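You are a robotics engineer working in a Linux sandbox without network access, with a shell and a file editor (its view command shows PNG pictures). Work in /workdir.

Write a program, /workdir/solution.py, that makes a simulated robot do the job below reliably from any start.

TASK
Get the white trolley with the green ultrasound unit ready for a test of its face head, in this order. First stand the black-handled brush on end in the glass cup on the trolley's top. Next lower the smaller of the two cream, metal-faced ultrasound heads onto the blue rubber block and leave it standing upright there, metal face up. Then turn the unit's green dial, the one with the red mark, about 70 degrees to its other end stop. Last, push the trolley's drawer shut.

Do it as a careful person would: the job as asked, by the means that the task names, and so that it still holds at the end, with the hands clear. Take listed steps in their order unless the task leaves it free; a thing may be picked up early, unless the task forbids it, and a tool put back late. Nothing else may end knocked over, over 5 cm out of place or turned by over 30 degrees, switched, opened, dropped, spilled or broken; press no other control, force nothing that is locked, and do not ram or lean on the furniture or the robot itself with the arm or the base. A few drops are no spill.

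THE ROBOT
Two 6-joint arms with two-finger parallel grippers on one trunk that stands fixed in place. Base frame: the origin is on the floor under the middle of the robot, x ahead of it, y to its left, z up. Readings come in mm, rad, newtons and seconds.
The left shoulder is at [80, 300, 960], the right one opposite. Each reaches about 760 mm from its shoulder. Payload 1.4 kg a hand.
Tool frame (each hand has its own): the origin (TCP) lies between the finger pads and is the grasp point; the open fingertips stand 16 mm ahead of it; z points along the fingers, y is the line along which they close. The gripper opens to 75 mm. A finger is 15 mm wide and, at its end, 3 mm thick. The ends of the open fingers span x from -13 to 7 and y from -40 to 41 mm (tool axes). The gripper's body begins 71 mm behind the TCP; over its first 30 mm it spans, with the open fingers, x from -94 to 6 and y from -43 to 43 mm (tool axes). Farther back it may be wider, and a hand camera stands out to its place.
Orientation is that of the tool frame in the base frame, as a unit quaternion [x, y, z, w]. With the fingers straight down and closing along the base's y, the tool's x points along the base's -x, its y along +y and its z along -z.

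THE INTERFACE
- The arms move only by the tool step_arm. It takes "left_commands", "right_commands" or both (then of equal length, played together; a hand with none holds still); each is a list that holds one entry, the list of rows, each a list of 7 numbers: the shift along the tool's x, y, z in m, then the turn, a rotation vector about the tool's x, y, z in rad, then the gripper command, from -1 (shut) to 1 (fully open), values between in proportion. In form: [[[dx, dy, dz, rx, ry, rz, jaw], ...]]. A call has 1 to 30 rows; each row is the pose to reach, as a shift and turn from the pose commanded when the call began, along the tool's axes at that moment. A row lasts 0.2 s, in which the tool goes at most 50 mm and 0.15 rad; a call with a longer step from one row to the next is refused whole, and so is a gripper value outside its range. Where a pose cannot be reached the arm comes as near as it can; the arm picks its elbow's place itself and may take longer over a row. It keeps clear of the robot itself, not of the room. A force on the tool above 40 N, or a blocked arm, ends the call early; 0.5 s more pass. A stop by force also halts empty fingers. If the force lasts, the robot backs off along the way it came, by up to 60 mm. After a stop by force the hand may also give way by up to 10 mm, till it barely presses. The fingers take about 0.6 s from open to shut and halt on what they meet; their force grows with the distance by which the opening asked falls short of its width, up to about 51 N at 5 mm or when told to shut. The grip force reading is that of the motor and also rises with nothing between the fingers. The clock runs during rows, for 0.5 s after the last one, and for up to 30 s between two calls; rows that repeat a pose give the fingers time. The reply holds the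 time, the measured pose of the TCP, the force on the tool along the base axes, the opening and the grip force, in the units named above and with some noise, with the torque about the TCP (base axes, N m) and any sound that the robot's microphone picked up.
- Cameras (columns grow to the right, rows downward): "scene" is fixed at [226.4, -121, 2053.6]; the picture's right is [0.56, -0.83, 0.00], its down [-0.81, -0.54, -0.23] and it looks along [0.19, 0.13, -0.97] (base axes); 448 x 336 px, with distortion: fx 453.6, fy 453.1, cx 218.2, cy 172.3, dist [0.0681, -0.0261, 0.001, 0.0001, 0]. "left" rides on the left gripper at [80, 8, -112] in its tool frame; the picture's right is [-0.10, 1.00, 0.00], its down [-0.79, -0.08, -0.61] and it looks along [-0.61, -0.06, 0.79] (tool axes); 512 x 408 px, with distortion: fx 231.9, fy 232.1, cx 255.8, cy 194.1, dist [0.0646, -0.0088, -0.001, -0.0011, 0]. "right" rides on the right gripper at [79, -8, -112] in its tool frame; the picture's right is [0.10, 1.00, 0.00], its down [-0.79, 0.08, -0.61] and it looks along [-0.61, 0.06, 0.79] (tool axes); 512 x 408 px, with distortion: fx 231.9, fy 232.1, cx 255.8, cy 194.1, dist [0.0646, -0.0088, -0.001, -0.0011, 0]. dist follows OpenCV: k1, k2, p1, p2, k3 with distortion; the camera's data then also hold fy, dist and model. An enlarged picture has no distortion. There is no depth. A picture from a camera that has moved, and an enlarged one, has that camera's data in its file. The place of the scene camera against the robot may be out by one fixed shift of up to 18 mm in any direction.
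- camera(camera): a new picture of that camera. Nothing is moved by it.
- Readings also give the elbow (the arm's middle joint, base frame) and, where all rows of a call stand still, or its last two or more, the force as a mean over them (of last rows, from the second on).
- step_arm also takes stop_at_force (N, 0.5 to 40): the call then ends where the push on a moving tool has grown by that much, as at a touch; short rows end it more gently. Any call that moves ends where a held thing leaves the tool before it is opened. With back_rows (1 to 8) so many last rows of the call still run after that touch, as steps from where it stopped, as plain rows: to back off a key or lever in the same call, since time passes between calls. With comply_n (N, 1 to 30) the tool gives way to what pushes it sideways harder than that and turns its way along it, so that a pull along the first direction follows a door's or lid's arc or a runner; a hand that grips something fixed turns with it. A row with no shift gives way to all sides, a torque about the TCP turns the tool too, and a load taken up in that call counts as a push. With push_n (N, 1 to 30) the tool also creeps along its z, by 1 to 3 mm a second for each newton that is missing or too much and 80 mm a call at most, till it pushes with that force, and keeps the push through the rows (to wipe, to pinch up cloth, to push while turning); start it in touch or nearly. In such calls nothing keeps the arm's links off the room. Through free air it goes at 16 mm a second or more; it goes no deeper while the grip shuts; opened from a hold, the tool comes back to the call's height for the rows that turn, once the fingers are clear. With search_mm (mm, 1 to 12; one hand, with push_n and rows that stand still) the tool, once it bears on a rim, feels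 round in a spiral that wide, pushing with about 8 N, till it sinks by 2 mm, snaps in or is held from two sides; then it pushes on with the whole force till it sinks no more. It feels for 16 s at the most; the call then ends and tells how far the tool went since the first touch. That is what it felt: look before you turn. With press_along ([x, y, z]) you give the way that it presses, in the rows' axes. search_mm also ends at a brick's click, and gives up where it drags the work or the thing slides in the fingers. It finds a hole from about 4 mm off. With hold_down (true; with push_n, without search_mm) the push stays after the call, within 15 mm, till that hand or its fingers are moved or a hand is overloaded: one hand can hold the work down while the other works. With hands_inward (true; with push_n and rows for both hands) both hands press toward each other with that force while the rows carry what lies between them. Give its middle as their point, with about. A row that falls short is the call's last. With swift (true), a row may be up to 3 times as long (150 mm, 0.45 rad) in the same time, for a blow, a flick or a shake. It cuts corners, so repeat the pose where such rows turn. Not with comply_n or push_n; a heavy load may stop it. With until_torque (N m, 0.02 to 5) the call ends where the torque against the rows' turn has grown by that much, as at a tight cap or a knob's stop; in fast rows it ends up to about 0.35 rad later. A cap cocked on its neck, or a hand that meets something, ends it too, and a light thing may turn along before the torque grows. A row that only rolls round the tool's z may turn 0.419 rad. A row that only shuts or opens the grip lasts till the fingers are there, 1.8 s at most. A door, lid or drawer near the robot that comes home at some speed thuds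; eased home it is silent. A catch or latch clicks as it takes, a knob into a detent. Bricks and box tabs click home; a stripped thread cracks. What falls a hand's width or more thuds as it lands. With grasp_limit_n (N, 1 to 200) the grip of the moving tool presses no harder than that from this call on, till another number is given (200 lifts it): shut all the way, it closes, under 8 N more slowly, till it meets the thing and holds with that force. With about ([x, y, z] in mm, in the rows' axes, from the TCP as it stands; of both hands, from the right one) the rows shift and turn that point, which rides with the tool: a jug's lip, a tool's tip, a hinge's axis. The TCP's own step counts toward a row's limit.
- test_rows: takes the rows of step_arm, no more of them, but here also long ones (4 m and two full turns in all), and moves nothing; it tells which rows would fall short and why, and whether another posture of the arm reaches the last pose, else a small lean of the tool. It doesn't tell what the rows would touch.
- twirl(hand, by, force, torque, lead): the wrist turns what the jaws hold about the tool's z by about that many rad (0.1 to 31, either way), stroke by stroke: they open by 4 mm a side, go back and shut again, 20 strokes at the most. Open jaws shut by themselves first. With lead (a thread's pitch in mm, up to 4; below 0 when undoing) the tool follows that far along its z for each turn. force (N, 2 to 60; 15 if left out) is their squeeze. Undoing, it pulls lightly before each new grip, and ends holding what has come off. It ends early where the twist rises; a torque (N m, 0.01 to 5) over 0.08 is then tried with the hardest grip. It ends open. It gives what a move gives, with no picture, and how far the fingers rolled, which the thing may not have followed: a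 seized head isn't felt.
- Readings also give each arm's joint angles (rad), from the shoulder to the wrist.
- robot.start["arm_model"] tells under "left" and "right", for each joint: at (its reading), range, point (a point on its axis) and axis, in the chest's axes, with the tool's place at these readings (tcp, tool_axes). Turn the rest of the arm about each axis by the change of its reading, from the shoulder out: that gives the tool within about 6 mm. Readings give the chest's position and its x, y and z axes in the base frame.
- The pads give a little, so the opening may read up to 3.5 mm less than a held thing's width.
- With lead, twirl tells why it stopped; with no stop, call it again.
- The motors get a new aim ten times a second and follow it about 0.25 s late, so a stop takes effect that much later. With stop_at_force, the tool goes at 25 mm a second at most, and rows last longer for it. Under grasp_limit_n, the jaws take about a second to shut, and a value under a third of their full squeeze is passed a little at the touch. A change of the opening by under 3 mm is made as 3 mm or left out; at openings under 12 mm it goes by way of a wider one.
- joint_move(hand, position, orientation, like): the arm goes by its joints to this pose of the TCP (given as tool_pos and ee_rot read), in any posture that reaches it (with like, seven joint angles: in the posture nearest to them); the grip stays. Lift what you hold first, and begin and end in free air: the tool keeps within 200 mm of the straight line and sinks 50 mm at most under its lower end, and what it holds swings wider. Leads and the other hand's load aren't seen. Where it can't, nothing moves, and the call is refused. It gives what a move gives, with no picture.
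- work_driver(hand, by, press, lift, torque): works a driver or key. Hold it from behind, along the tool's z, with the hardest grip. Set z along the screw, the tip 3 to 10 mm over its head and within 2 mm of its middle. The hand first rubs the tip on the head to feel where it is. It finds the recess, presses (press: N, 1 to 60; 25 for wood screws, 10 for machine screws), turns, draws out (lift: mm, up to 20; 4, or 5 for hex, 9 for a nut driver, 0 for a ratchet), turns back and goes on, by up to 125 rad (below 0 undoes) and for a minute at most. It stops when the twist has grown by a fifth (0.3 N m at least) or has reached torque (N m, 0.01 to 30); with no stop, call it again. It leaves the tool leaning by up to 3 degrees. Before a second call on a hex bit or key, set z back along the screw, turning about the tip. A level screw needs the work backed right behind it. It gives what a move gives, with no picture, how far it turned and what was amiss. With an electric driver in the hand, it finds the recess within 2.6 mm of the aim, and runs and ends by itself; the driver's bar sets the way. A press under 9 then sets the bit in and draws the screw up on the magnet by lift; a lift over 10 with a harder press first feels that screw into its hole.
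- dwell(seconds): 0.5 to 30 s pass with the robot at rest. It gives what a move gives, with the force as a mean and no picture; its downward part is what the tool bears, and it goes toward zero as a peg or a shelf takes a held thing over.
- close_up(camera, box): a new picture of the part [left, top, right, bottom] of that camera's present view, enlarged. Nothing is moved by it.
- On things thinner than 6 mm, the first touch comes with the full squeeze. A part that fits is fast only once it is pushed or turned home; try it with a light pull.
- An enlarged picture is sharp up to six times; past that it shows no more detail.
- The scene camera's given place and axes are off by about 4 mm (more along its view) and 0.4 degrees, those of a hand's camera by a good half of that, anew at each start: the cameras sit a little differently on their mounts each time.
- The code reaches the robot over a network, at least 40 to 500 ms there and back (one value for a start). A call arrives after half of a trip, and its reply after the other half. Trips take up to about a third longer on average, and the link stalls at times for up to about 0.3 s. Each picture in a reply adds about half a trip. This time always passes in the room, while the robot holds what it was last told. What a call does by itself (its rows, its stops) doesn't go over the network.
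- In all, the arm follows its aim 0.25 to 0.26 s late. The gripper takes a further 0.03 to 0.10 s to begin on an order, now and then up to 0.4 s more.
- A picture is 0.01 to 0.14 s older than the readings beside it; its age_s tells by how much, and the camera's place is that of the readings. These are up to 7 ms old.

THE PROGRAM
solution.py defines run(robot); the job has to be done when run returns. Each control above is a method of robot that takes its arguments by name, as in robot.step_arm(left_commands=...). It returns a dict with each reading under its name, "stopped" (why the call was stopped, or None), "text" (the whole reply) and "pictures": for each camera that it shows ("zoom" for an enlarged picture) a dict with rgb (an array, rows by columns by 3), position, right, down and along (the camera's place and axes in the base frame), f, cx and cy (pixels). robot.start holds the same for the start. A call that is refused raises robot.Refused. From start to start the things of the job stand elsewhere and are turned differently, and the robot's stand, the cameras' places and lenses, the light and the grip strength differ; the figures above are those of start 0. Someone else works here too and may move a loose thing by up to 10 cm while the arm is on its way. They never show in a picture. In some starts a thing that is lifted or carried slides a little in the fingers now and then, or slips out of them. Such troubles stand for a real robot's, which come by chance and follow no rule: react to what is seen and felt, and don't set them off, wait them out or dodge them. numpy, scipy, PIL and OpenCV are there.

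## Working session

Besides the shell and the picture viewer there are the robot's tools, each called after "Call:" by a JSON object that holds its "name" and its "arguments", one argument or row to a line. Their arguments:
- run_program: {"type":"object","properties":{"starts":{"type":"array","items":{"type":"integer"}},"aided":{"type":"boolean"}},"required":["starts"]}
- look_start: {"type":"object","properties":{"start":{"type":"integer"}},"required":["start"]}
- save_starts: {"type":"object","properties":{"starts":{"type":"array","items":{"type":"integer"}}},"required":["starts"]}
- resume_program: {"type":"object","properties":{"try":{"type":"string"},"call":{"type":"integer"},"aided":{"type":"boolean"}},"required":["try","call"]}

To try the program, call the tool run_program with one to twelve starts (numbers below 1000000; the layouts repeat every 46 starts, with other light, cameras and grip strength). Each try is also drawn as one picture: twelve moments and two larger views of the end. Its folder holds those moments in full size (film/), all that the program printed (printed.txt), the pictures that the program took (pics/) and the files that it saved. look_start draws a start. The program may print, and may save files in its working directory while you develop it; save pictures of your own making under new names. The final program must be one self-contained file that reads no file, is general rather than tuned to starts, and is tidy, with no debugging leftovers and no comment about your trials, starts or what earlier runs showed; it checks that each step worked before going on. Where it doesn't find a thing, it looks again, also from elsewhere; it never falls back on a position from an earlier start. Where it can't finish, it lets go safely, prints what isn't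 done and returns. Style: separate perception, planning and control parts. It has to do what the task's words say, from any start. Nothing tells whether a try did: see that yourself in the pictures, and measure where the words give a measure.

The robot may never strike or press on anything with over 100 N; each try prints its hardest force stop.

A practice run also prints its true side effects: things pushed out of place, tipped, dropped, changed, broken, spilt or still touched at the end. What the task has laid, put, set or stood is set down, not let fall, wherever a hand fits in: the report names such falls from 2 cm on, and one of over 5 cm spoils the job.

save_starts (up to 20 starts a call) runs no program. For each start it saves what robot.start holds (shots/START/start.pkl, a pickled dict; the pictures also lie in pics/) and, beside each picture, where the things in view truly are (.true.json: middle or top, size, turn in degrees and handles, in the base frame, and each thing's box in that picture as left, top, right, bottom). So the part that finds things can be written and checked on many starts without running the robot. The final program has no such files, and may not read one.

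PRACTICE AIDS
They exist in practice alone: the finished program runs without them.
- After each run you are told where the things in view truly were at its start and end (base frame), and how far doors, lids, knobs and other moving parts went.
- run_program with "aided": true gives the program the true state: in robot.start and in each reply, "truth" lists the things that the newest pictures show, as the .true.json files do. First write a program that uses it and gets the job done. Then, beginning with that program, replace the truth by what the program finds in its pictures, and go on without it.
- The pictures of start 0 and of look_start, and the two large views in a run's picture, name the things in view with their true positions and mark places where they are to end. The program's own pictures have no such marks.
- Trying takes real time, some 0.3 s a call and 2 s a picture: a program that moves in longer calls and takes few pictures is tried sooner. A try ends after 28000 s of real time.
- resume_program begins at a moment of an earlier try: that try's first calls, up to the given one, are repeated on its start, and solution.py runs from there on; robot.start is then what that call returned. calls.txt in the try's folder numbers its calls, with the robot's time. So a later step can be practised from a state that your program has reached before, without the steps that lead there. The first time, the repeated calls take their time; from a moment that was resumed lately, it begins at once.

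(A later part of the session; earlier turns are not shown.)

```bash
cd /workdir; cat runs/008_start2/log.txt; cat runs/008_start2/calls.txt | tr '\n' ';'
```

```text
[0]       TRUE mask brush ((76, 10, 770), -6, 0)
[0]       TRUE stick cup ((-223, 192, 810), -91, 0)
[0]       TRUE face ultrasound head ((-190, 11, 834), -90, 0)
[0]       TRUE test block ((-230, 95, 783), -90, 0)
[0]       TRUE ultrasound unit head dial 0.0
[0]       TRUE white trolley drawer 100.0
[0]       TRUE ultrasound unit start button -0.0
[0]       TRUE ultrasound unit power button -0.0
[3]    pic 1 scene [0, 0, 448, 336]
[3]    align n138 f0.78 [ 0.   0.  -0.5] [-1.  10.9 -3.9]
[3]    align n137 f0.77 [ 0.   0.  -0.6] [ 1.8 14.7 -3.3]
[3]    align n139 f0.78 [-0.1  0.   4.4] [ 16.  -31.7  -5.2]
[4]    pic 2 scene [0, 0, 448, 336]
[4]    align n139 f0.78 [-0.   0.   0.2] [ 2.3 -2.  -5.1]
[4] plan_view Plan(c2.0 clr81 p[-200.8  -44.1 1035. ] z[ 52.8  29.1 -79.7]) 
[6] travel left at [-201.1  -43.9 1034.9] miss [-0.3  0.2 -0. ] [ 0.2  0.1 -0.1] w75.1 F[-0.3  1.1  0.9] dq [ 0.  -0.   0.  -0.1  0.1 -0.1] 7.6s
[7]    pic 3 left [0, 0, 512, 408]
[7]    align n89 f0.48 [2.7 1.7 0.1] [ 7.4 18.1  1.1]
[7] find_head Match(v[-191.56, 10.37] p[-191.6   10.4  765. ] z[  0.   0. 100.] s[99 99 99] f[87 56 95]) 
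[7] plan_view Plan(c2.3 clr84 p[-421.5   19.7 1089.6] z[ 63.5  34.7 -69.1]) 
[8] travel left at [-422.6   20.2 1089.6] miss [-1.1  0.4  0.1] [ 0.  -0.2  0. ] w75.1 F[ 1.5 -0.6  2.6] dq [ 0.3  0.3  0.2  0.1  0.3 -0.2] 3.7s
[9]    pic 4 left [0, 0, 512, 408]
[9]    align n64 f0.45 [ 0.6  0.4 -0. ] [ 3.5  3.5 -0.6]
[9] find_head Match(v[-192.17, 10.01] p[-192.2   10.   765. ] z[  0.   0. 100.] s[99 99 99] f[94 58 91]) 
[9] plan_view Plan(c3.0 clr47 p[-181.8   58.8 1085.4] z[ 59.8 -11.6 -79.3]) 
[11] travel left at [-182.    58.9 1086.9] miss [-0.2  0.1  1.6] [ 0.  -0.5 -0.1] w75.1 F[-6.9  1.5 -5. ] dq [ 0.1 -0.3 -0.3  0.4  0.2 -0.1] 9.2s
[12]    pic 5 left [0, 0, 512, 408]
[12]    align n106 f0.46 [-0.2 -0.6 -0.4] [ 1.7 -7.3  4.4]
[12] find_head Match(v[-273.24, 299.89] p[-273.2  299.9  765. ] z[  0.   0. 100.] s[0 0 0] f[0 0 0]) 
[12] plan_view Plan(c3.2 clr79 p[-36.4 -78.1 981.1] z[  4.8  39.5 -91.8]) 
[14] travel right at [-37.  -78.5 981.1] miss [-0.6 -0.4 -0.1] [-0.   0.3  0.1] w75.1 F[-3.1 -3.  -1.8] dq [-0.1  0.   0.  -0.2  0.3  0.1] 4.9s
[15]    pic 6 right [0, 0, 512, 408]
[15]    align n277 f1.00 [ 0.5 -2.6  2.1] [0.2 8.2 3.9]
[15] find_head Match(v[-191.09, 10.97] p[-191.1   11.   765. ] z[  0.   0. 100.] s[99 99 99] f[93 62 94]) 
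[15] plan_view Plan(c9.4 clr107 p[-234.2 -176.6 1077.7] z[  2.   58.7 -81. ]) 
[16] travel right at [-234.5 -177.1 1077.2] miss [-0.3 -0.6 -0.5] [0.2 0.1 0.3] w75.1 F[1.9 1.4 2. ] dq [-0.   0.4  0.5 -0.3 -0.2 -0.2] 4.2s
[17]    pic 7 right [0, 0, 512, 408]
[17]    align n202 f0.94 [-0.3 -0.3  0. ] [ 0.5  0.8 -0.8]
[17] find_head Match(v[-190.69, 11.19] p[-190.7   11.2  765. ] z[  0.   0. 100.] s[99 99 99] f[94 65 93]) 
[17] plan_view Plan(c3.0 clr55 p[ -25.9 -166.2  937.2] z[ 32.8  72.7 -60.3]) 
[18] travel right at [ -26.5 -167.2  936.7] miss [-0.7 -1.  -0.5] [-0.2  0.2 -0.1] w75.1 F[1.8 0.8 1.4] dq [ 0.   0.1 -0.  -0.4 -0.  -0. ] 5.2s
[19]    pic 8 right [0, 0, 512, 408]
[19]    align n244 f0.95 [ 0.1 -0.3  0.1] [-0.8  0.1 -0.5]
[19] find_head Match(v[-190.76, 11.15] p[-190.8   11.1  765. ] z[  0.   0. 100.] s[99 99 99] f[94 67 94]) 
[19] find_head Match(v[-190.69, 11.35] p[-190.7   11.4  765. ] z[  0.   0. 100.] s[99 99 99] f[94 67 94]) 
[19] find_block Match(v[-233.0, 95.03, 0.02] p[-233.   95.  765.] z[  0.   0. 100.] s[99] f[96]) 
[19] find_cup Match(v[-224.5, 193.82] p[-224.5  193.8  765. ] z[  0.   0. 100.] s[99 99] f[88 85]) 
[19] find_lying_brush Match(v[115.26, 6.56, 6.18] p[-12.   19.9 770. ] z[ 99.5 -10.4   0. ] s[99 99 99] f[95 68 93]) 
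[19] find_drawer Match(v[283.76] p[   0.  -322.3  708. ] z[   0. -100.    0.] s[16] f[0]) 
[20]    pic 9 left [133, 0, 368, 187]
[21]    pic 10 right [73, 0, 395, 257]
[22]    pic 11 scene [199, 59, 390, 203]
[22] find_lying_brush Match(v[116.92, 6.71, -0.1] p[-10.4  19.5 770. ] z[ 99.5 -10.    0. ] s[99 99 99] f[95 82 98]) 
[22] plan_brush (right, (False, 0.17, 0.00), Plan(c2.0 clr24 p[ 98.3   3.5 783.8] z[-13.9  35.2 -92.5]), Plan(c0.2 clr16 p[-237.3  139.6  908.5] z[ 17.1  90.6 -38.7])) 
[22] plan_view Plan(c10.9 clr67 p[-436.6   83.3 1101.6] z[ 52.1  32.3 -79. ]) 
[23] travel left at [-437.3   82.4 1101.9] miss [-0.8 -0.9  0.2] [ 0.4 -0.2  0.2] w75.1 F[0.5 0.7 2.3] dq [ 0.7  0.4  0.2 -0.   0.7 -0.5] 6.2s
[24] grip (28.0,) right at [ -26.5 -167.3  936.3]  w27.8 F[1.3 0.7 0.4] 2.5s
[25] travel right at [103.3  -9.4 855. ] miss [ 0.  -0.4  2.5] [-0.1 -0.2 -0. ] w27.8 F[-8.8  1.1 -0.5] dq [-0.  -0.3  0.   0.2 -0.2  0. ] 5.7s
[26]    pic 12 right [0, 0, 512, 408]
[26]    align n67 f0.81 [ 0.  0. -0.] [-1.2 -1.1  1.7]
[26] find_lying_brush Match(v[116.04, 6.15, -0.09] p[-11.4  18.  770. ] z[99.6 -9.3  0. ] s[86 82 65] f[97 95 99]) 
[31] settle right at [ 98.3  -1.7 799.1] miss [-0.4 -1.4 -1.9] [-0.1  0.4 -0.1] w27.8 F[-4.7 -0.3 -2.7] trim [-0.  -0.  -0.2  0.   0.  -0. ] 7.2s
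[31] line right at [ 98.3  -1.7 799.1] miss [-0.4 -1.4 -1.9] [-0.1  0.4 -0.1] w27.8 F[-4.7 -0.3 -2.7] 10.6s
[32]    pic 13 right [0, 0, 512, 408]
[32]    align n34 f0.64 [-0.1 -0.   0. ] [-1.4  0.6 -0.3]
[32] find_lying_brush Match(v[117.37, 5.84, -0.1] p[-10.   18.7 770. ] z[ 99.5 -10.1   0. ] s[86 99 99] f[95 97 57]) 
[33] line right at [ 97.9   1.8 785.8] miss [-0.8 -0.9  5.9] [-0.1  0.4 -0.1] w27.8 F[ 3.3 -1.6  3.9] 3.7s
[34]       TRUE mask brush ((76, 8, 772), -6, 22)
[34] grip (0, 30) right at [ 99.    2.8 783.2]  w8.5 F[ 3.7 -0.3  2.6] 4.4s
[35]       TRUE mask brush ((82, -4, 837), -6, 21)
[35] line right at [104.3 -10.5 849. ] miss [ 0.6 -0.5 -3.5] [-0.5  0.  -0.1] w8.5 F[-0.2  0.7 -1.7] 6.0s
[35] PRINT Stopped: the cup is out of reach. Not done: stand the brush in the cup; set the face head on the block; turn the dial; shut the drawer
[35] PRINT calls 35 pics 13 118s
1 2.2 s step_arm;2 4.5 s step_arm;3 4.6 s close_up;4 8.4 s close_up;5 9.8 s joint_move;6 15.3 s step_arm;7 15.5 s close_up;8 19.1 s step_arm;9 19.2 s close_up;10 26.5 s step_arm;11 27.6 s step_arm;12 27.7 s close_up;13 29.9 s joint_move;14 32.5 s step_arm;15 32.7 s close_up;16 36.8 s step_arm;17 37.0 s close_up;18 41.5 s step_arm;19 41.7 s close_up;20 48.8 s close_up;21 49.1 s close_up;22 49.4 s close_up;23 54.2 s step_arm;24 56.1 s step_arm;25 60.2 s step_arm;26 60.4 s close_up;27 63.0 s step_arm;28 64.3 s step_arm;29 65.5 s step_arm;30 66.8 s step_arm;31 68.1 s step_arm;32 68.2 s close_up;33 71.2 s step_arm;34 73.5 s step_arm;35 76.2 s step_arm;
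```

View /workdir/runs/008_start2/film.png

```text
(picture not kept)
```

```bash
cd /workdir && wc -l src/*.py harness.py && cat src/1_geometry.py src/2_models.py
```

```text
  111 src/1_geometry.py
  144 src/2_models.py
  258 src/3_views.py
  188 src/4_things.py
  281 src/5_planning.py
  227 src/6_control.py
  301 src/7_job.py
   78 harness.py
 1588 total
"""Gets the ultrasound trolley ready: brush into the cup, face head onto the block, dial turned, drawer shut.

Lengths are in mm, angles in rad. All work is done in the trolley's frame: x runs along its front from left to
right, y from its front to its back, z up from the floor. Parts: geometry, models, perception, planning, control, job.
"""
import copy
from collections import namedtuple

import cv2
import numpy as np
from scipy.sparse.csgraph import dijkstra
from scipy.spatial.transform import Rotation

# ======================================================================================================================
# Geometry
# ======================================================================================================================

X, Y, Z = 0, 1, 2
UP = np.array([0., 0., 1.])
DEG = np.pi / 180


def unit(v):
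    v = np.asarray(v, float)
    return v / (np.linalg.norm(v, axis=-1, keepdims=True) + 1e-12)


def length(v):
    return np.linalg.norm(v, axis=-1)


def vectors(x, y, z):
    return np.stack(np.broadcast_arrays(x, y, z), -1).astype(float)


def grid(*axes):
    return np.stack(np.meshgrid(*axes, indexing='ij'), -1).reshape(-1, len(axes)).astype(float)


def pose(turn=np.eye(3), place=(0., 0., 0.)):
    """One 4x4 pose or a stack of them."""
    turn, place = np.asarray(turn, float), np.asarray(place, float)
    result = np.zeros(np.broadcast_shapes(turn.shape[:-2], place.shape[:-1]) + (4, 4))
    result[..., :3, :3], result[..., :3, 3], result[..., 3, 3] = turn, place, 1
    return result


def shift(x=0., y=0., z=0.):
    return pose(place=vectors(x, y, z))


def spin(axis, angle):
    angle = np.asarray(angle, float)
    i, j = (axis + 1) % 3, (axis + 2) % 3
    result = np.zeros(angle.shape + (4, 4))
    result[..., axis, axis] = result[..., 3, 3] = 1
    result[..., i, i] = result[..., j, j] = np.cos(angle)
    result[..., j, i], result[..., i, j] = np.sin(angle), -np.sin(angle)
    return result


def inverse(frame):
    back = np.swapaxes(frame[..., :3, :3], -1, -2)
    return pose(back, -(back @ frame[..., :3, 3:])[..., 0])


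def carry(frame, points):
    """Points (n x 3) of a frame, or of each of a stack of frames, in the outer frame."""
    return np.asarray(points, float) @ np.swapaxes(frame[..., :3, :3], -1, -2) + frame[..., None, :3, 3]


def facing(place, z_axis, x_hint):
    z_axis = unit(z_axis)
    y_axis = unit(np.cross(z_axis, x_hint))
    return pose(np.stack(np.broadcast_arrays(np.cross(y_axis, z_axis), y_axis, z_axis), -1), place)


def nudged(frame, change):
    """The frame turned about its own origin by change[:3] and moved by change[3:], both in the outer axes."""
    turn = Rotation.from_rotvec(change[..., :3].reshape(-1, 3)).as_matrix().reshape(change.shape[:-1] + (3, 3))
    return pose(turn @ frame[..., :3, :3], frame[..., :3, 3] + change[..., 3:])


def difference(frame, reference):
    """The change that nudges the reference into the frame."""
    turn = frame[..., :3, :3] @ np.swapaxes(reference[..., :3, :3], -1, -2)
    moved = frame[..., :3, 3] - reference[..., :3, 3]
    return np.concatenate([Rotation.from_matrix(turn.reshape(-1, 3, 3)).as_rotvec().reshape(moved.shape), moved], -1)


def slide(start, end, steps):
    """Poses along the straight way from start to end, both included; for stacks, along the second axis."""
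    change = difference(end, start)[..., None, :] * np.linspace(0, 1, steps + 1)[:, None]
    return nudged(start[..., None, :, :], change)


def ray_entry(eye, rays, boxes):
    """Where each ray first enters each box, in lengths of that ray; infinite for a miss."""
    boxes = np.asarray(boxes, np.float32) - np.repeat(eye, 2).astype(np.float32)
    slope = 1 / np.where(np.abs(rays) < 1e-9, 1e-9, rays).astype(np.float32)
    near, far = 0., np.inf
    for axis in (X, Y, Z):
        low, high = slope[..., axis, None] * boxes[:, 2 * axis], slope[..., axis, None] * boxes[:, 2 * axis + 1]
        near, far = np.maximum(near, np.minimum(low, high)), np.minimum(far, np.maximum(low, high))
    return np.where(near < far, near, np.inf)


def chain(start, end, count, radius):
    return [(*centre, radius) for centre in np.linspace(start, end, count)]


# ======================================================================================================================
# Models: the arms
# ======================================================================================================================

class Arm:
    """Kinematics of one arm in the base frame. Joints: yaw, three pitches, wrist swing, roll."""
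    SHOULDER, UPPER, FORE, ELBOW, WRIST, TOOL_X, TOOL_Z = 20., 264., 245., 60., 74.2, 43.8, 166.1
    JOINTS = [0, 1, 3, 4, 5, 6]
    ZERO = np.array([0, 0, 0, 0, np.pi / 2, 0])
    RANGE = np.array([[-2.583, 3.019], [-1.536, 2.059], [0.035, 3.054], [-1.536, 1.536], [0.035, 3.107],
                      [-2.059, 2.059]])
    MASSES = [((0, 0, 130), 1.2), ((-55, 0, 130), 0.9), ((-30, 0, 55), 0.45), ((0, 0, 10), 0.4), ((-40, 0, -85), 0.7)]

    def __init__(self, side):
        self.side = side
        mirror = 1 if side == 'left' else -1
        self.base = np.array([60., 300. * mirror, 960.])
        self.sign = np.array([-mirror, 1, 1, 1, -mirror, -mirror])
        ends = (self.RANGE - self.ZERO[:, None]) * self.sign[:, None]
        self.low, self.high = ends.min(1), ends.max(1)

    def links(self, q):
        """Frames of the upper arm, the forearm, the two wrist links and the tool."""
        q = np.moveaxis(np.asarray(q, float), -1, 0)
        upper = shift(*self.base) @ spin(Z, q[0]) @ shift(x=self.SHOULDER) @ spin(Y, q[1])
        fore = upper @ shift(z=self.UPPER) @ spin(Y, q[2])
        wrist = fore @ shift(x=-self.ELBOW, z=self.FORE) @ spin(Y, q[3])
        swing = wrist @ shift(z=self.WRIST) @ spin(X, q[4])
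        return [upper, fore, wrist, swing, swing @ spin(Z, q[5]) @ shift(x=self.TOOL_X, z=self.TOOL_Z)]

    def tool(self, q):
        return self.links(q)[-1]

    def solve(self, tool):
        """Joint angles for tool poses, and how far the elbow is from stretched (negative: out of reach)."""
        turn = tool[..., :3, :3]
        wrist = tool[..., :3, 3] - turn[..., Z] * self.TOOL_Z - turn[..., X] * self.TOOL_X - self.base
        yaw = np.arctan2(wrist[..., Y], wrist[..., X])
        local = spin(Z, -yaw)[..., :3, :3] @ turn
        pitch = np.arctan2(local[..., X, Z], local[..., Z, Z]) % (2 * np.pi)
        out = length(wrist[..., :2]) - self.SHOULDER - self.WRIST * np.sin(pitch)
        rise = wrist[..., Z] - self.WRIST * np.cos(pitch)
        fore = np.hypot(self.FORE, self.ELBOW)
        cosine = (out ** 2 + rise ** 2 - self.UPPER ** 2 - fore ** 2) / (2 * self.UPPER * fore)
        bend = np.arccos(np.clip(cosine, -1, 1))
        shoulder = np.arctan2(out, rise) - np.arctan2(fore * np.sin(bend), self.UPPER + fore * np.cos(bend))
        elbow = bend + np.arctan2(self.ELBOW, self.FORE)
        q = np.stack([yaw, shoulder, elbow, pitch - shoulder - elbow, -np.arcsin(np.clip(local[..., Y, Z], -1, 1)),
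                      np.arctan2(local[..., Y, X], local[..., Y, Y])], -1)
        return q, np.where(cosine > 1, 1 - cosine, bend)

    def weight(self, q):
        """Torque of the arm's own weight on each joint (N m)."""
        links = self.links(q)
        torque = np.zeros(np.shape(q))
        for joint, (link, axis) in enumerate([(0, Y), (1, Y), (2, Y), (3, X), (3, Z)], start=1):
            for frame, (centre, mass) in list(zip(links, self.MASSES))[joint - 1:]:
                lever = (carry(frame, [centre])[..., 0, :] - links[link][..., :3, 3]) / 1000
                torque[..., joint] += (links[link][..., :3, axis] * np.cross(lever, -9.81 * mass * UP)).sum(-1)
        return torque


LINK_BALLS = [np.array(balls, float) for balls in (
    chain((0, 0, 60), (0, 0, 264), 5, 40),
    chain((0, 0, 0), (-55, 0, 55), 2, 42) + chain((-60, 0, 90), (-60, 0, 245), 6, 37),
    chain((0, 0, 30), (-60, 0, 45), 3, 27) + chain((-45, 0, 72), (-65, 0, 72), 2, 37),
    chain((0, 0, -5), (0, 0, 65), 4, 32))]
PALM_BALLS = np.array([(88, 0, -122, 24)] + chain((0, 0, -122), (60, 0, -122), 4, 9)
                      + [(x, y, -86, 17) for x in (-8, -32, -56, -80) for y in (-28, 0, 28)], float)
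FINGER_SECTIONS = [(14, 4, (-6, -1, 4)), (7, 6, (-10, -3, 3)), (-2, 9, (-14, 1)), (-14, 12, (-20, 0)),
                   (-28, 16, (-28, -2)), (-44, 20, (-42, -22, -3)), (-62, 24, (-80, -55, -30, -5))]
FINGER_HULL = [(6, 0, 16), (6, 3, 16), (-8, 0, 16), (-8, 3, 16), (7, 0, -72), (7, 26, -68), (-90, 0, -62),
               (-90, 26, -62), (6, 20, -45)]
PALM_HULL = grid((-94, 8), (-46, 46), (-74, -100))
SHOULDER_BAR = [-75, 175, -430, 430, 780, 880]
OPEN, FINGERTIP = 75., 16.


def finger_balls(opening):
    return np.array([(x, side * (opening + thick) / 2, z, thick / 2)
                     for side in (-1, 1) for z, thick, xs in FINGER_SECTIONS for x in xs])


def carry_balls(frame, balls):
    centres = carry(frame, balls[:, :3])
    return np.concatenate([centres, np.broadcast_to(balls[:, 3:], centres.shape[:-1] + (1,))], -1)


# ======================================================================================================================
# Models: the trolley and the things on it. Boxes are [x from, x to, y from, y to, z from, z to].
# ======================================================================================================================

TOP = 765.
BOARD = [-277, 277, -13, 379, 747.3, TOP]
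UNIT = [-160, 250, 61, 321, 782, 1032.7]
PANEL = [-144.8, 234.5, 59, 61, 815.5, 900.7]
SCREEN = [23.3, 217, 231, 232, 1080, 1179]
MONITOR = [12, 228, 232, 255, 1069, 1190]
RAILS = [[-298, -283, 0, 364, 798, 822], [283, 298, 0, 364, 798, 822]]
POSTS = [[x, x + 21, y, y + 36, 0, 824] for x in (-301, 280) for y in (-20.5, 348)]
DRAWER_FRONT = np.array([-275.6, 275.6, -21.4, -7.5, 637.5, 744.2])
KNOB = np.array([0, -38.5, 708])
DIAL = np.array([170, 40.5, 853])
DIAL_RADIUS, DIAL_STOP = 11., 35 * DEG
BUTTONS = [np.array([45, 55.8, 857]), np.array([-95, 55.6, 857])]
SOLIDS = np.array([UNIT, PANEL, BOARD] + RAILS + POSTS + [MONITOR], float)


def lathe(tint, profile, weight=1., step=3.):
    """A patch of colour on a surface of revolution about z, from a profile of (height, radius)."""
    points, normals = [], []
    for (z0, r0), (z1, r1) in zip(profile, profile[1:]):
        rings = max(round(np.hypot(z1 - z0, r1 - r0) / step), 1)
        for t in (np.arange(rings) + .5) / rings:
            radius = r0 + t * (r1 - r0)
            count = max(round(2 * np.pi * radius / step), 1)
            angle = (np.arange(count) + 0.618 * len(points)) * 2 * np.pi / count
            points.append(vectors(radius * np.cos(angle), radius * np.sin(angle), z0 + t * (z1 - z0)))
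            normals.append(unit(vectors((z1 - z0) * np.cos(angle), (z1 - z0) * np.sin(angle), r0 - r1)))
    return tint, np.concatenate(points), np.concatenate(normals), weight * step ** 2


def sheet(tint, points, normal, area):
    return tint, points, np.tile(np.array(normal, float), (len(points), 1)), area


BRUSH_LENGTH, FERRULE = 175., 128.
HEAD_HEIGHT, CUP_HEIGHT, CUP_FLOOR, BLOCK_HEIGHT = 138., 90., 7., 36.
BRUSH = [lathe('dark', [(1, 3.6), (115, 5)], 1, 2), lathe('gold', [(117, 5.2), (140, 5.2)], 4, 2),
         lathe('hair', [(144, 4), (172, 4)], 1, 2)]
HEAD = [lathe('plain', [(4, 14), (14, 16.5), (75, 15.5), (108, 23.7), (118, 24)], 1, 4),
        lathe('sage', [(119, 25), (130, 25), (130, 22)], 5, 2.5), lathe('metal', [(131, 21), (138, 21)], 2)]
CUP = [lathe('amber', [(2, 29), (90, 31.5), (90, 0)], 1, 4), lathe('clear', [(0, 39), (5, 35)], 3, 4)]
BLOCK_TOP = grid(*[np.arange(-40, 41, 4)] * 2, [BLOCK_HEIGHT])
BLOCK_SIDE = grid([42], np.arange(-36, 37, 4), np.arange(14, 33, 4))
BLOCK = [sheet('blue', BLOCK_TOP[length(BLOCK_TOP[:, :2]) < 52], UP, 16)] + [
    sheet('blue', carry(spin(Z, a), BLOCK_SIDE), (np.cos(a), np.sin(a), 0), 16) for a in np.arange(4) * np.pi / 2]
DIAL_KNOB = [lathe('bottle', [(-18, 11.5), (0, 10.5), (0, 9)], 1, 1.5),
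             sheet('red', grid((-0.8, 0, 0.8), np.arange(2.5, 9, 0.5), [0]), UP, 4)]
DRAWER_KNOB = [lathe('black', [(-7, 14.5), (-2, 14), (0, 10), (0, 0)], 1, 2)]
BRUSH_BALLS = np.array(chain((0, 0, 5), (0, 0, 169), 12, 6))
HEAD_BALLS = np.array(chain((0, 0, 15), (0, 0, 85), 4, 18) + [(0, 0, 105, 23), (0, 0, 121, 25)])
```

```bash
cd /workdir && cat src/3_views.py
```

```text
# ======================================================================================================================
# Perception: pictures, and where their camera stands against the trolley
# ======================================================================================================================

class Picture:
    """An undistorted picture. Colour is held as log brightness, greenness and blueness."""

    def __init__(self, data):
        self.f, self.centre = data['f'], np.array([data['cx'], data['cy']])
        self.size = np.array(data['rgb'].shape[1::-1])
        self.given = given_pose(data)
        red, green, blue = np.moveaxis(np.log(cv2.GaussianBlur(data['rgb'].astype(np.float32), (0, 0), 0.7) + 12), 2, 0)
        self.colour = np.dstack([(red + green + blue) / 3, green - (red + blue) / 2, blue - red])
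        self.cover = np.full(red.shape, 1e4, np.float32)
        self.pose = None

    def project(self, points, camera=None):
        """Pixels and depths of points."""
        local = carry(inverse(self.pose if camera is None else camera), points)
        return local[..., :2] / np.maximum(local[..., 2:], 1.) * self.f + self.centre, local[..., Z]

    def rays(self, pixels, camera):
        return np.concatenate([(pixels - self.centre) / self.f, np.ones_like(pixels[..., :1])], -1) @ camera[:3, :3].T

    def conceal(self, camera, balls, hulls=()):
        """Notes the depth of what stands in the way: balls, and convex hulls close to the camera."""
        pixels, depths = self.project(balls[:, :3], camera)
        layer = np.full_like(self.cover, 1e4)
        for k in np.argsort(-depths):
            slant = np.hypot(1, length(pixels[k] - self.centre) / self.f)
            if depths[k] > balls[k, 3] + 10 and np.abs(pixels[k]).max() < 5000:
                radius = balls[k, 3] * self.f / depths[k] * slant + 2
                cv2.circle(layer, pixels[k].astype(int).tolist(), int(radius), float(depths[k]), -1)
        for hull in hulls:
            outline = cv2.convexHull(np.clip(self.project(hull, camera)[0], -8000, 8000).astype(np.int32))
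            cv2.fillConvexPoly(layer, outline, 0.)
            cv2.polylines(layer, [outline], True, 0., int(self.f / 35) + 1)
        self.cover = np.minimum(self.cover, layer)


def given_pose(data):
    axes = np.stack([data['right'], data['down'], data['along']], 1)
    return pose(Rotation.from_matrix(axes).as_matrix(), data['position'])


def sample(image, pixels, smooth=True):
    """Values of an image at pixels; zero outside it."""
    flat = pixels.reshape(-1, 2).astype(np.float32)
    padded = np.concatenate([flat, np.zeros((1024 - len(flat) % 1024, 2), np.float32)]).reshape(-1, 1024, 2)
    values = cv2.remap(image, padded, None, cv2.INTER_LINEAR if smooth else cv2.INTER_NEAREST)
    return values.reshape((-1,) + image.shape[2:])[:len(flat)].reshape(pixels.shape[:-1] + image.shape[2:])


def box_outline(box, rounding, eye, step):
    """Points of a rounded box's outline as seen from the eye, each with its direction and outward normal."""
    low, high = np.array(box[::2], float) + rounding, np.array(box[1::2], float) - rounding
    pieces = [np.zeros((0, 3, 3))]
    for axis in (X, Y, Z):
        across, count = [(axis + 1) % 3, (axis + 2) % 3], int((high[axis] - low[axis]) / step)
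        for corner in grid((-1, 1), (-1, 1)):
            centre = np.where(corner > 0, high[across], low[across])
            to_eye = eye[across] - centre
            for side in (-1, 1):
                angle = np.arctan2(to_eye[1], to_eye[0]) + side * np.arccos(min(rounding / length(to_eye), 1))
                normal = np.array([np.cos(angle), np.sin(angle)])
                if count > 0 and (normal * corner > 0).all():
                    piece = np.zeros((count, 3, 3))
                    piece[:, 0, axis] = low[axis] + (np.arange(count) + .5) * (high[axis] - low[axis]) / count
                    piece[:, 0, across], piece[:, 1, axis], piece[:, 2, across] = centre + rounding * normal, 1, normal
                    pieces.append(piece)
    return np.concatenate(pieces)


def knob_outline(front, depth, radius, eye):
    """The outline of a round knob that stands out from the panel."""
    angle = np.arange(16) * np.pi / 8
    normal = vectors(np.cos(angle), 0, np.sin(angle))
    points = front + radius * normal + np.outer(normal @ (eye - front) > 0, (0, depth, 0))
    return np.stack([points, np.cross(normal, (0, 1, 0)), normal], 1)


def landmarks(eye, step):
    """The trolley's edges that show from the eye, and the colour step that each should have from outside in."""
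    board = box_outline(BOARD, 1, eye, step)
    parts = [(box_outline(UNIT, 12.8, eye, step), (0, 8, 0)),
             (box_outline(PANEL, 0, eye, step), (1, -5, 0)),
             (box_outline(SCREEN, 0, eye, step), (-0.8, 0, 0)),
             (board[(board[:, 0, Y] < 0) & (board[:, 1, X] > 0)], (3, 0, 0)),
             (knob_outline(DIAL, 18.5, DIAL_RADIUS, eye), (-0.6, 2, 0)),
             (knob_outline(BUTTONS[0], 3.2, 10.5, eye), (-0.6, 2, 0))]
    edges = np.concatenate([outline for outline, _ in parts])
    contrast = np.concatenate([np.tile(colour, (len(outline), 1)) for outline, colour in parts])
    solids = np.array([UNIT, BOARD, MONITOR] + RAILS + POSTS) + [5, -5] * 3
    shown = ray_entry(eye, edges[:, 0] - eye, solids).min(1) > 1
    return edges[shown], contrast[shown].astype(np.float32)


class Edges:
    """The trolley's landmarks as one picture should show them from a camera pose."""

    def __init__(self, picture, camera, step=8., margin=60):
        edges, contrast = landmarks(camera[:3, 3], step)
        pixels, depth = picture.project(edges[:, 0], camera)
        along, outward = (picture.project(edges[:, 0] + edges[:, k], camera)[0] - pixels for k in (1, 2))
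        normal = unit(along[:, ::-1] * (1, -1))
        keep = (depth > 30) & (pixels > -margin).all(1) & (pixels < picture.size + margin).all(1)
        self.picture, self.camera = picture, camera
        self.points, self.contrast = edges[keep, 0], contrast[keep]
        self.pixels, self.depth = pixels[keep], depth[keep]
        self.normal = (normal * np.sign((normal * outward).sum(1, keepdims=True)))[keep]
        self.share = np.minimum(length(along)[keep] * step / 6, 1)

    def scores(self, cameras, gap):
        """How well the edges show for each of many camera poses near this one."""
        pixels, depth = self.picture.project(self.points, cameras)
        inner, outer = pixels - gap * self.normal, pixels + gap * self.normal
        step = ((sample(self.picture.colour, inner) - sample(self.picture.colour, outer)) * self.contrast).sum(-1)
        shown = np.minimum(sample(self.picture.cover, inner), sample(self.picture.cover, outer)) > depth
        return (np.clip(step - 0.15, -0.15, 0.6) * shown) @ self.share

    def offsets(self, reach):
        """For each edge point: pixels to the nearest fitting colour step, its clearness, and whether it is in view."""
        steps = np.arange(-reach - 3, reach + 4)
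        line = self.pixels[:, None] + steps[:, None] * self.normal[:, None]
        along = self.normal[:, None, ::-1] * (1.5, -1.5)
        colour = np.mean([sample(self.picture.colour, line + k * along) for k in (-1, 0, 1)], 0)
        level = (colour * self.contrast[:, None]).sum(-1)
        free = np.all([sample(self.picture.cover, line + k * along, False) > self.depth[:, None] for k in (-2, 2)], 0)
        fall = (level[:, :-4] + level[:, 1:-3] - level[:, 3:-1] - level[:, 4:]) / 2
        free = free[:, :-6] & free[:, 3:-3] & free[:, 6:]
        middle = fall[:, 1:-1]
        peaks = free & (middle >= fall[:, :-2]) & (middle > fall[:, 2:]) & (middle > 0.2)
        merit = peaks * np.minimum(middle, 0.8 + 0.1 * middle) * np.exp(-0.5 * (steps[3:-3] / reach) ** 2)
        best, rows = merit.argmax(1), np.arange(len(merit))
        before, peak, after = fall[rows, best], fall[rows, best + 1], fall[rows, best + 2]
        offset = best - reach + np.clip(0.5 * (before - after) / np.minimum(before - 2 * peak + after, -1e-6), -1, 1)
        return offset, peaks[rows, best] * np.clip((peak - 0.2) / 0.4, 0, 1), free[:, reach]

    def slopes(self):
        """Pixels that each edge moves outward for a nudge of the camera."""
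        sideways = (self.normal * (self.pixels - self.picture.centre)).sum(1) / self.picture.f
        pull = self.picture.f / self.depth[:, None] * np.c_[self.normal, -sideways] @ self.camera[:3, :3].T
        return np.c_[np.cross(pull, self.points - self.camera[:3, 3]), -pull]


def align(picture, guess, doubt, rng):
    """Fits the camera's pose to the trolley's edges, given a guess and its covariance.

    Returns the pose, the information that the edges gave, and the count and share of edge points that fit."""
    edges = Edges(picture, guess, 12.)
    change, root = np.zeros(6), np.linalg.cholesky(doubt)
    if len(edges.points) < 15:
        return guess, np.zeros((6, 6)), 0, 0.
    blur = np.median(length(edges.slopes() @ root))
    if blur > 3:
        for scale, gap in ((1.2, 5), (0.5, 4), (0.2, 3)):
            tries = change + rng.normal(size=(2500, 6)) @ root.T * scale
            change = tries[edges.scores(nudged(guess, tries), gap).argmax()]
    prior = np.linalg.inv(doubt)
    for reach in (12, 9, 7, 5, 4, 3, 3) if blur > 3 else (6, 4, 3, 3):
        edges = Edges(picture, nudged(guess, change))
        offset, clear, shown = edges.offsets(reach)
        slopes, step = edges.slopes(), np.zeros(6)
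        for spread in np.geomspace(reach / 2, max(reach / 6, 0.6), 6):
            weight = clear * edges.share / ((1 + ((offset - slopes @ step) / spread) ** 2) * (1.2 + spread)) ** 2
            information = slopes.T @ (slopes * weight[:, None])
            step = np.linalg.solve(information + prior, slopes.T @ (weight * offset) - prior @ change)
        change = change + step
    fitting = edges.share @ ((clear > 0.1) & (np.abs(offset - slopes @ step) < 1.2))
    return nudged(guess, change), information, fitting, fitting / max(edges.share @ shown, 1)


def guess_trolley(picture):
    """Likely poses of the trolley in the base frame, best first: its outline is tried around each green patch."""
    green = picture.colour[..., 1] > np.median(picture.colour[..., 1]) + 0.07
    _, _, stats, middles = cv2.connectedComponentsWithStats(cv2.erode(green.astype(np.uint8), np.ones((3, 3))))
    middle, eye, found = np.reshape(UNIT, (3, 2)).mean(1), picture.given[:3, 3], []
    for patch in 1 + np.argsort(-stats[1:, cv2.CC_STAT_AREA])[:3]:
        ray = picture.rays(middles[patch], picture.given)
        depth = (middle[Z] + 30 - eye[Z]) / min(ray[Z], -1e-3)
        spots = (eye + depth * ray)[:2] + grid(*[np.arange(-220, 221, 20)] * 2)
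        if length(spots).min() > 1200:
            continue
        for yaw in np.arange(0, 360, 5) * DEG:
            frames = shift(*spots.T) @ spin(Z, yaw) @ shift(-middle[X], -middle[Y])
            cameras = inverse(frames) @ picture.given
            edges = Edges(picture, cameras[len(spots) // 2], 24.)
            scores = edges.scores(cameras, max(14 * picture.f / depth, 2.5))
            found.append((scores.max(), frames[scores.argmax()]))
    return [frame for _, frame in sorted(found, key=lambda entry: -entry[0])[:3]]


class Calibration:
    """Estimates the trolley's pose, the cameras' mounts and what the joint readings miss, from aligned pictures."""
    TROLLEY, SCENE = slice(0, 3), slice(3, 9)
    ARMS = {'left': slice(9, 33), 'right': slice(33, 57)}
    ARM_MEAN = np.r_[np.zeros(6), [0, 0.05, 0.1, 0.4, 0.3, 0], [-0.12] + [-0.04] * 5, np.zeros(6)] * DEG
    ARM_SPREAD = np.r_[[2.6 * DEG] * 5, 3.5 * DEG, np.array([1e-3, 0.1, 0.15, 0.4, 0.6, 0.6]) * DEG, [0.08 * DEG] * 6,
                       [0.25 * DEG] * 3, [2.2] * 3]
    NOISE = np.diag([0.12 * DEG] * 3 + [0.7] * 3) ** 2

    def __init__(self, trolley, arms, mounts):
        self.arms, self.mounts, self.records = arms, mounts, []
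        place = [trolley[X, 3], trolley[Y, 3], np.arctan2(trolley[Y, X], trolley[X, X])]
        self.mean = np.r_[place, np.zeros(6), self.ARM_MEAN, self.ARM_MEAN]
        self.spread = np.r_[20, 20, 3 * DEG, [0.4 * DEG] * 3, [11] * 3, self.ARM_SPREAD, self.ARM_SPREAD]
        self.state, self.root = self.mean.copy(), np.diag(self.spread)

    def trolley(self, state=None):
        x, y, yaw = (self.state if state is None else state)[..., self.TROLLEY].T
        return shift(x, y) @ spin(Z, yaw)

    def offsets(self, side):
        return self.state[self.ARMS[side]][:6]

    def bias(self, side, q, way=0., state=None):
        """What to add to joint readings: offset, bending under the arm's weight, and play after moving that way."""
        own = (self.state if state is None else state)[..., self.ARMS[side]]
        return own[..., :6] + own[..., 6:12] * self.arms[side].weight(q) + own[..., 12:18] * way

    def mount(self, side, state=None):
        return nudged(self.mounts[side], (self.state if state is None else state)[..., self.ARMS[side]][..., 18:])

    def camera(self, name, q, way, state):
        if name == 'scene':
            placed = nudged(self.mounts[name], state[..., self.SCENE])
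        else:
            placed = self.arms[name].tool(q + self.bias(name, q, way, state)) @ self.mount(name, state)
        return inverse(self.trolley(state)) @ placed

    def linearised(self, name, q, way):
        states = self.state + 1e-3 * np.r_[np.zeros((1, len(self.state))), np.diag(self.spread)]
        cameras = self.camera(name, q, way, states)
        return cameras[0], difference(cameras[1:], cameras[0]).T / (1e-3 * self.spread)

    def predict(self, name, q=None, way=None):
        """A camera's pose in the trolley's frame, and its covariance."""
        camera, slopes = self.linearised(name, q, way)
        return camera, slopes @ self.root @ self.root.T @ slopes.T + 2 * self.NOISE

    def add(self, name, q, way, camera, information):
        """Takes in one aligned picture; pictures that disagree with the rest count for little."""
        information = information @ np.linalg.inv(np.eye(6) + self.NOISE @ information)
        self.records = [r for r in self.records if r[0] != name or (q is not None and np.abs(r[1] - q).max() > 1e-3)]
        self.records.append((name, q, way, camera, information))
        for round_ in range(4):
            matrix, pull = np.diag(self.spread ** -2.), (self.mean - self.state) / self.spread ** 2
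            for name, q, way, camera, information in self.records:
                expected, slopes = self.linearised(name, q, way)
                miss = difference(camera, expected)
                trust = 1 / (1 + miss @ information @ miss / 20) if round_ > 1 else 1
                matrix += trust * slopes.T @ information @ slopes
                pull += trust * slopes.T @ information @ miss
            scaled = np.linalg.inv(matrix * np.outer(self.spread, self.spread))
            self.state = self.state + self.spread * (scaled @ (self.spread * pull))
        self.root = self.spread[:, None] * np.linalg.cholesky((scaled + scaled.T) / 2)
```

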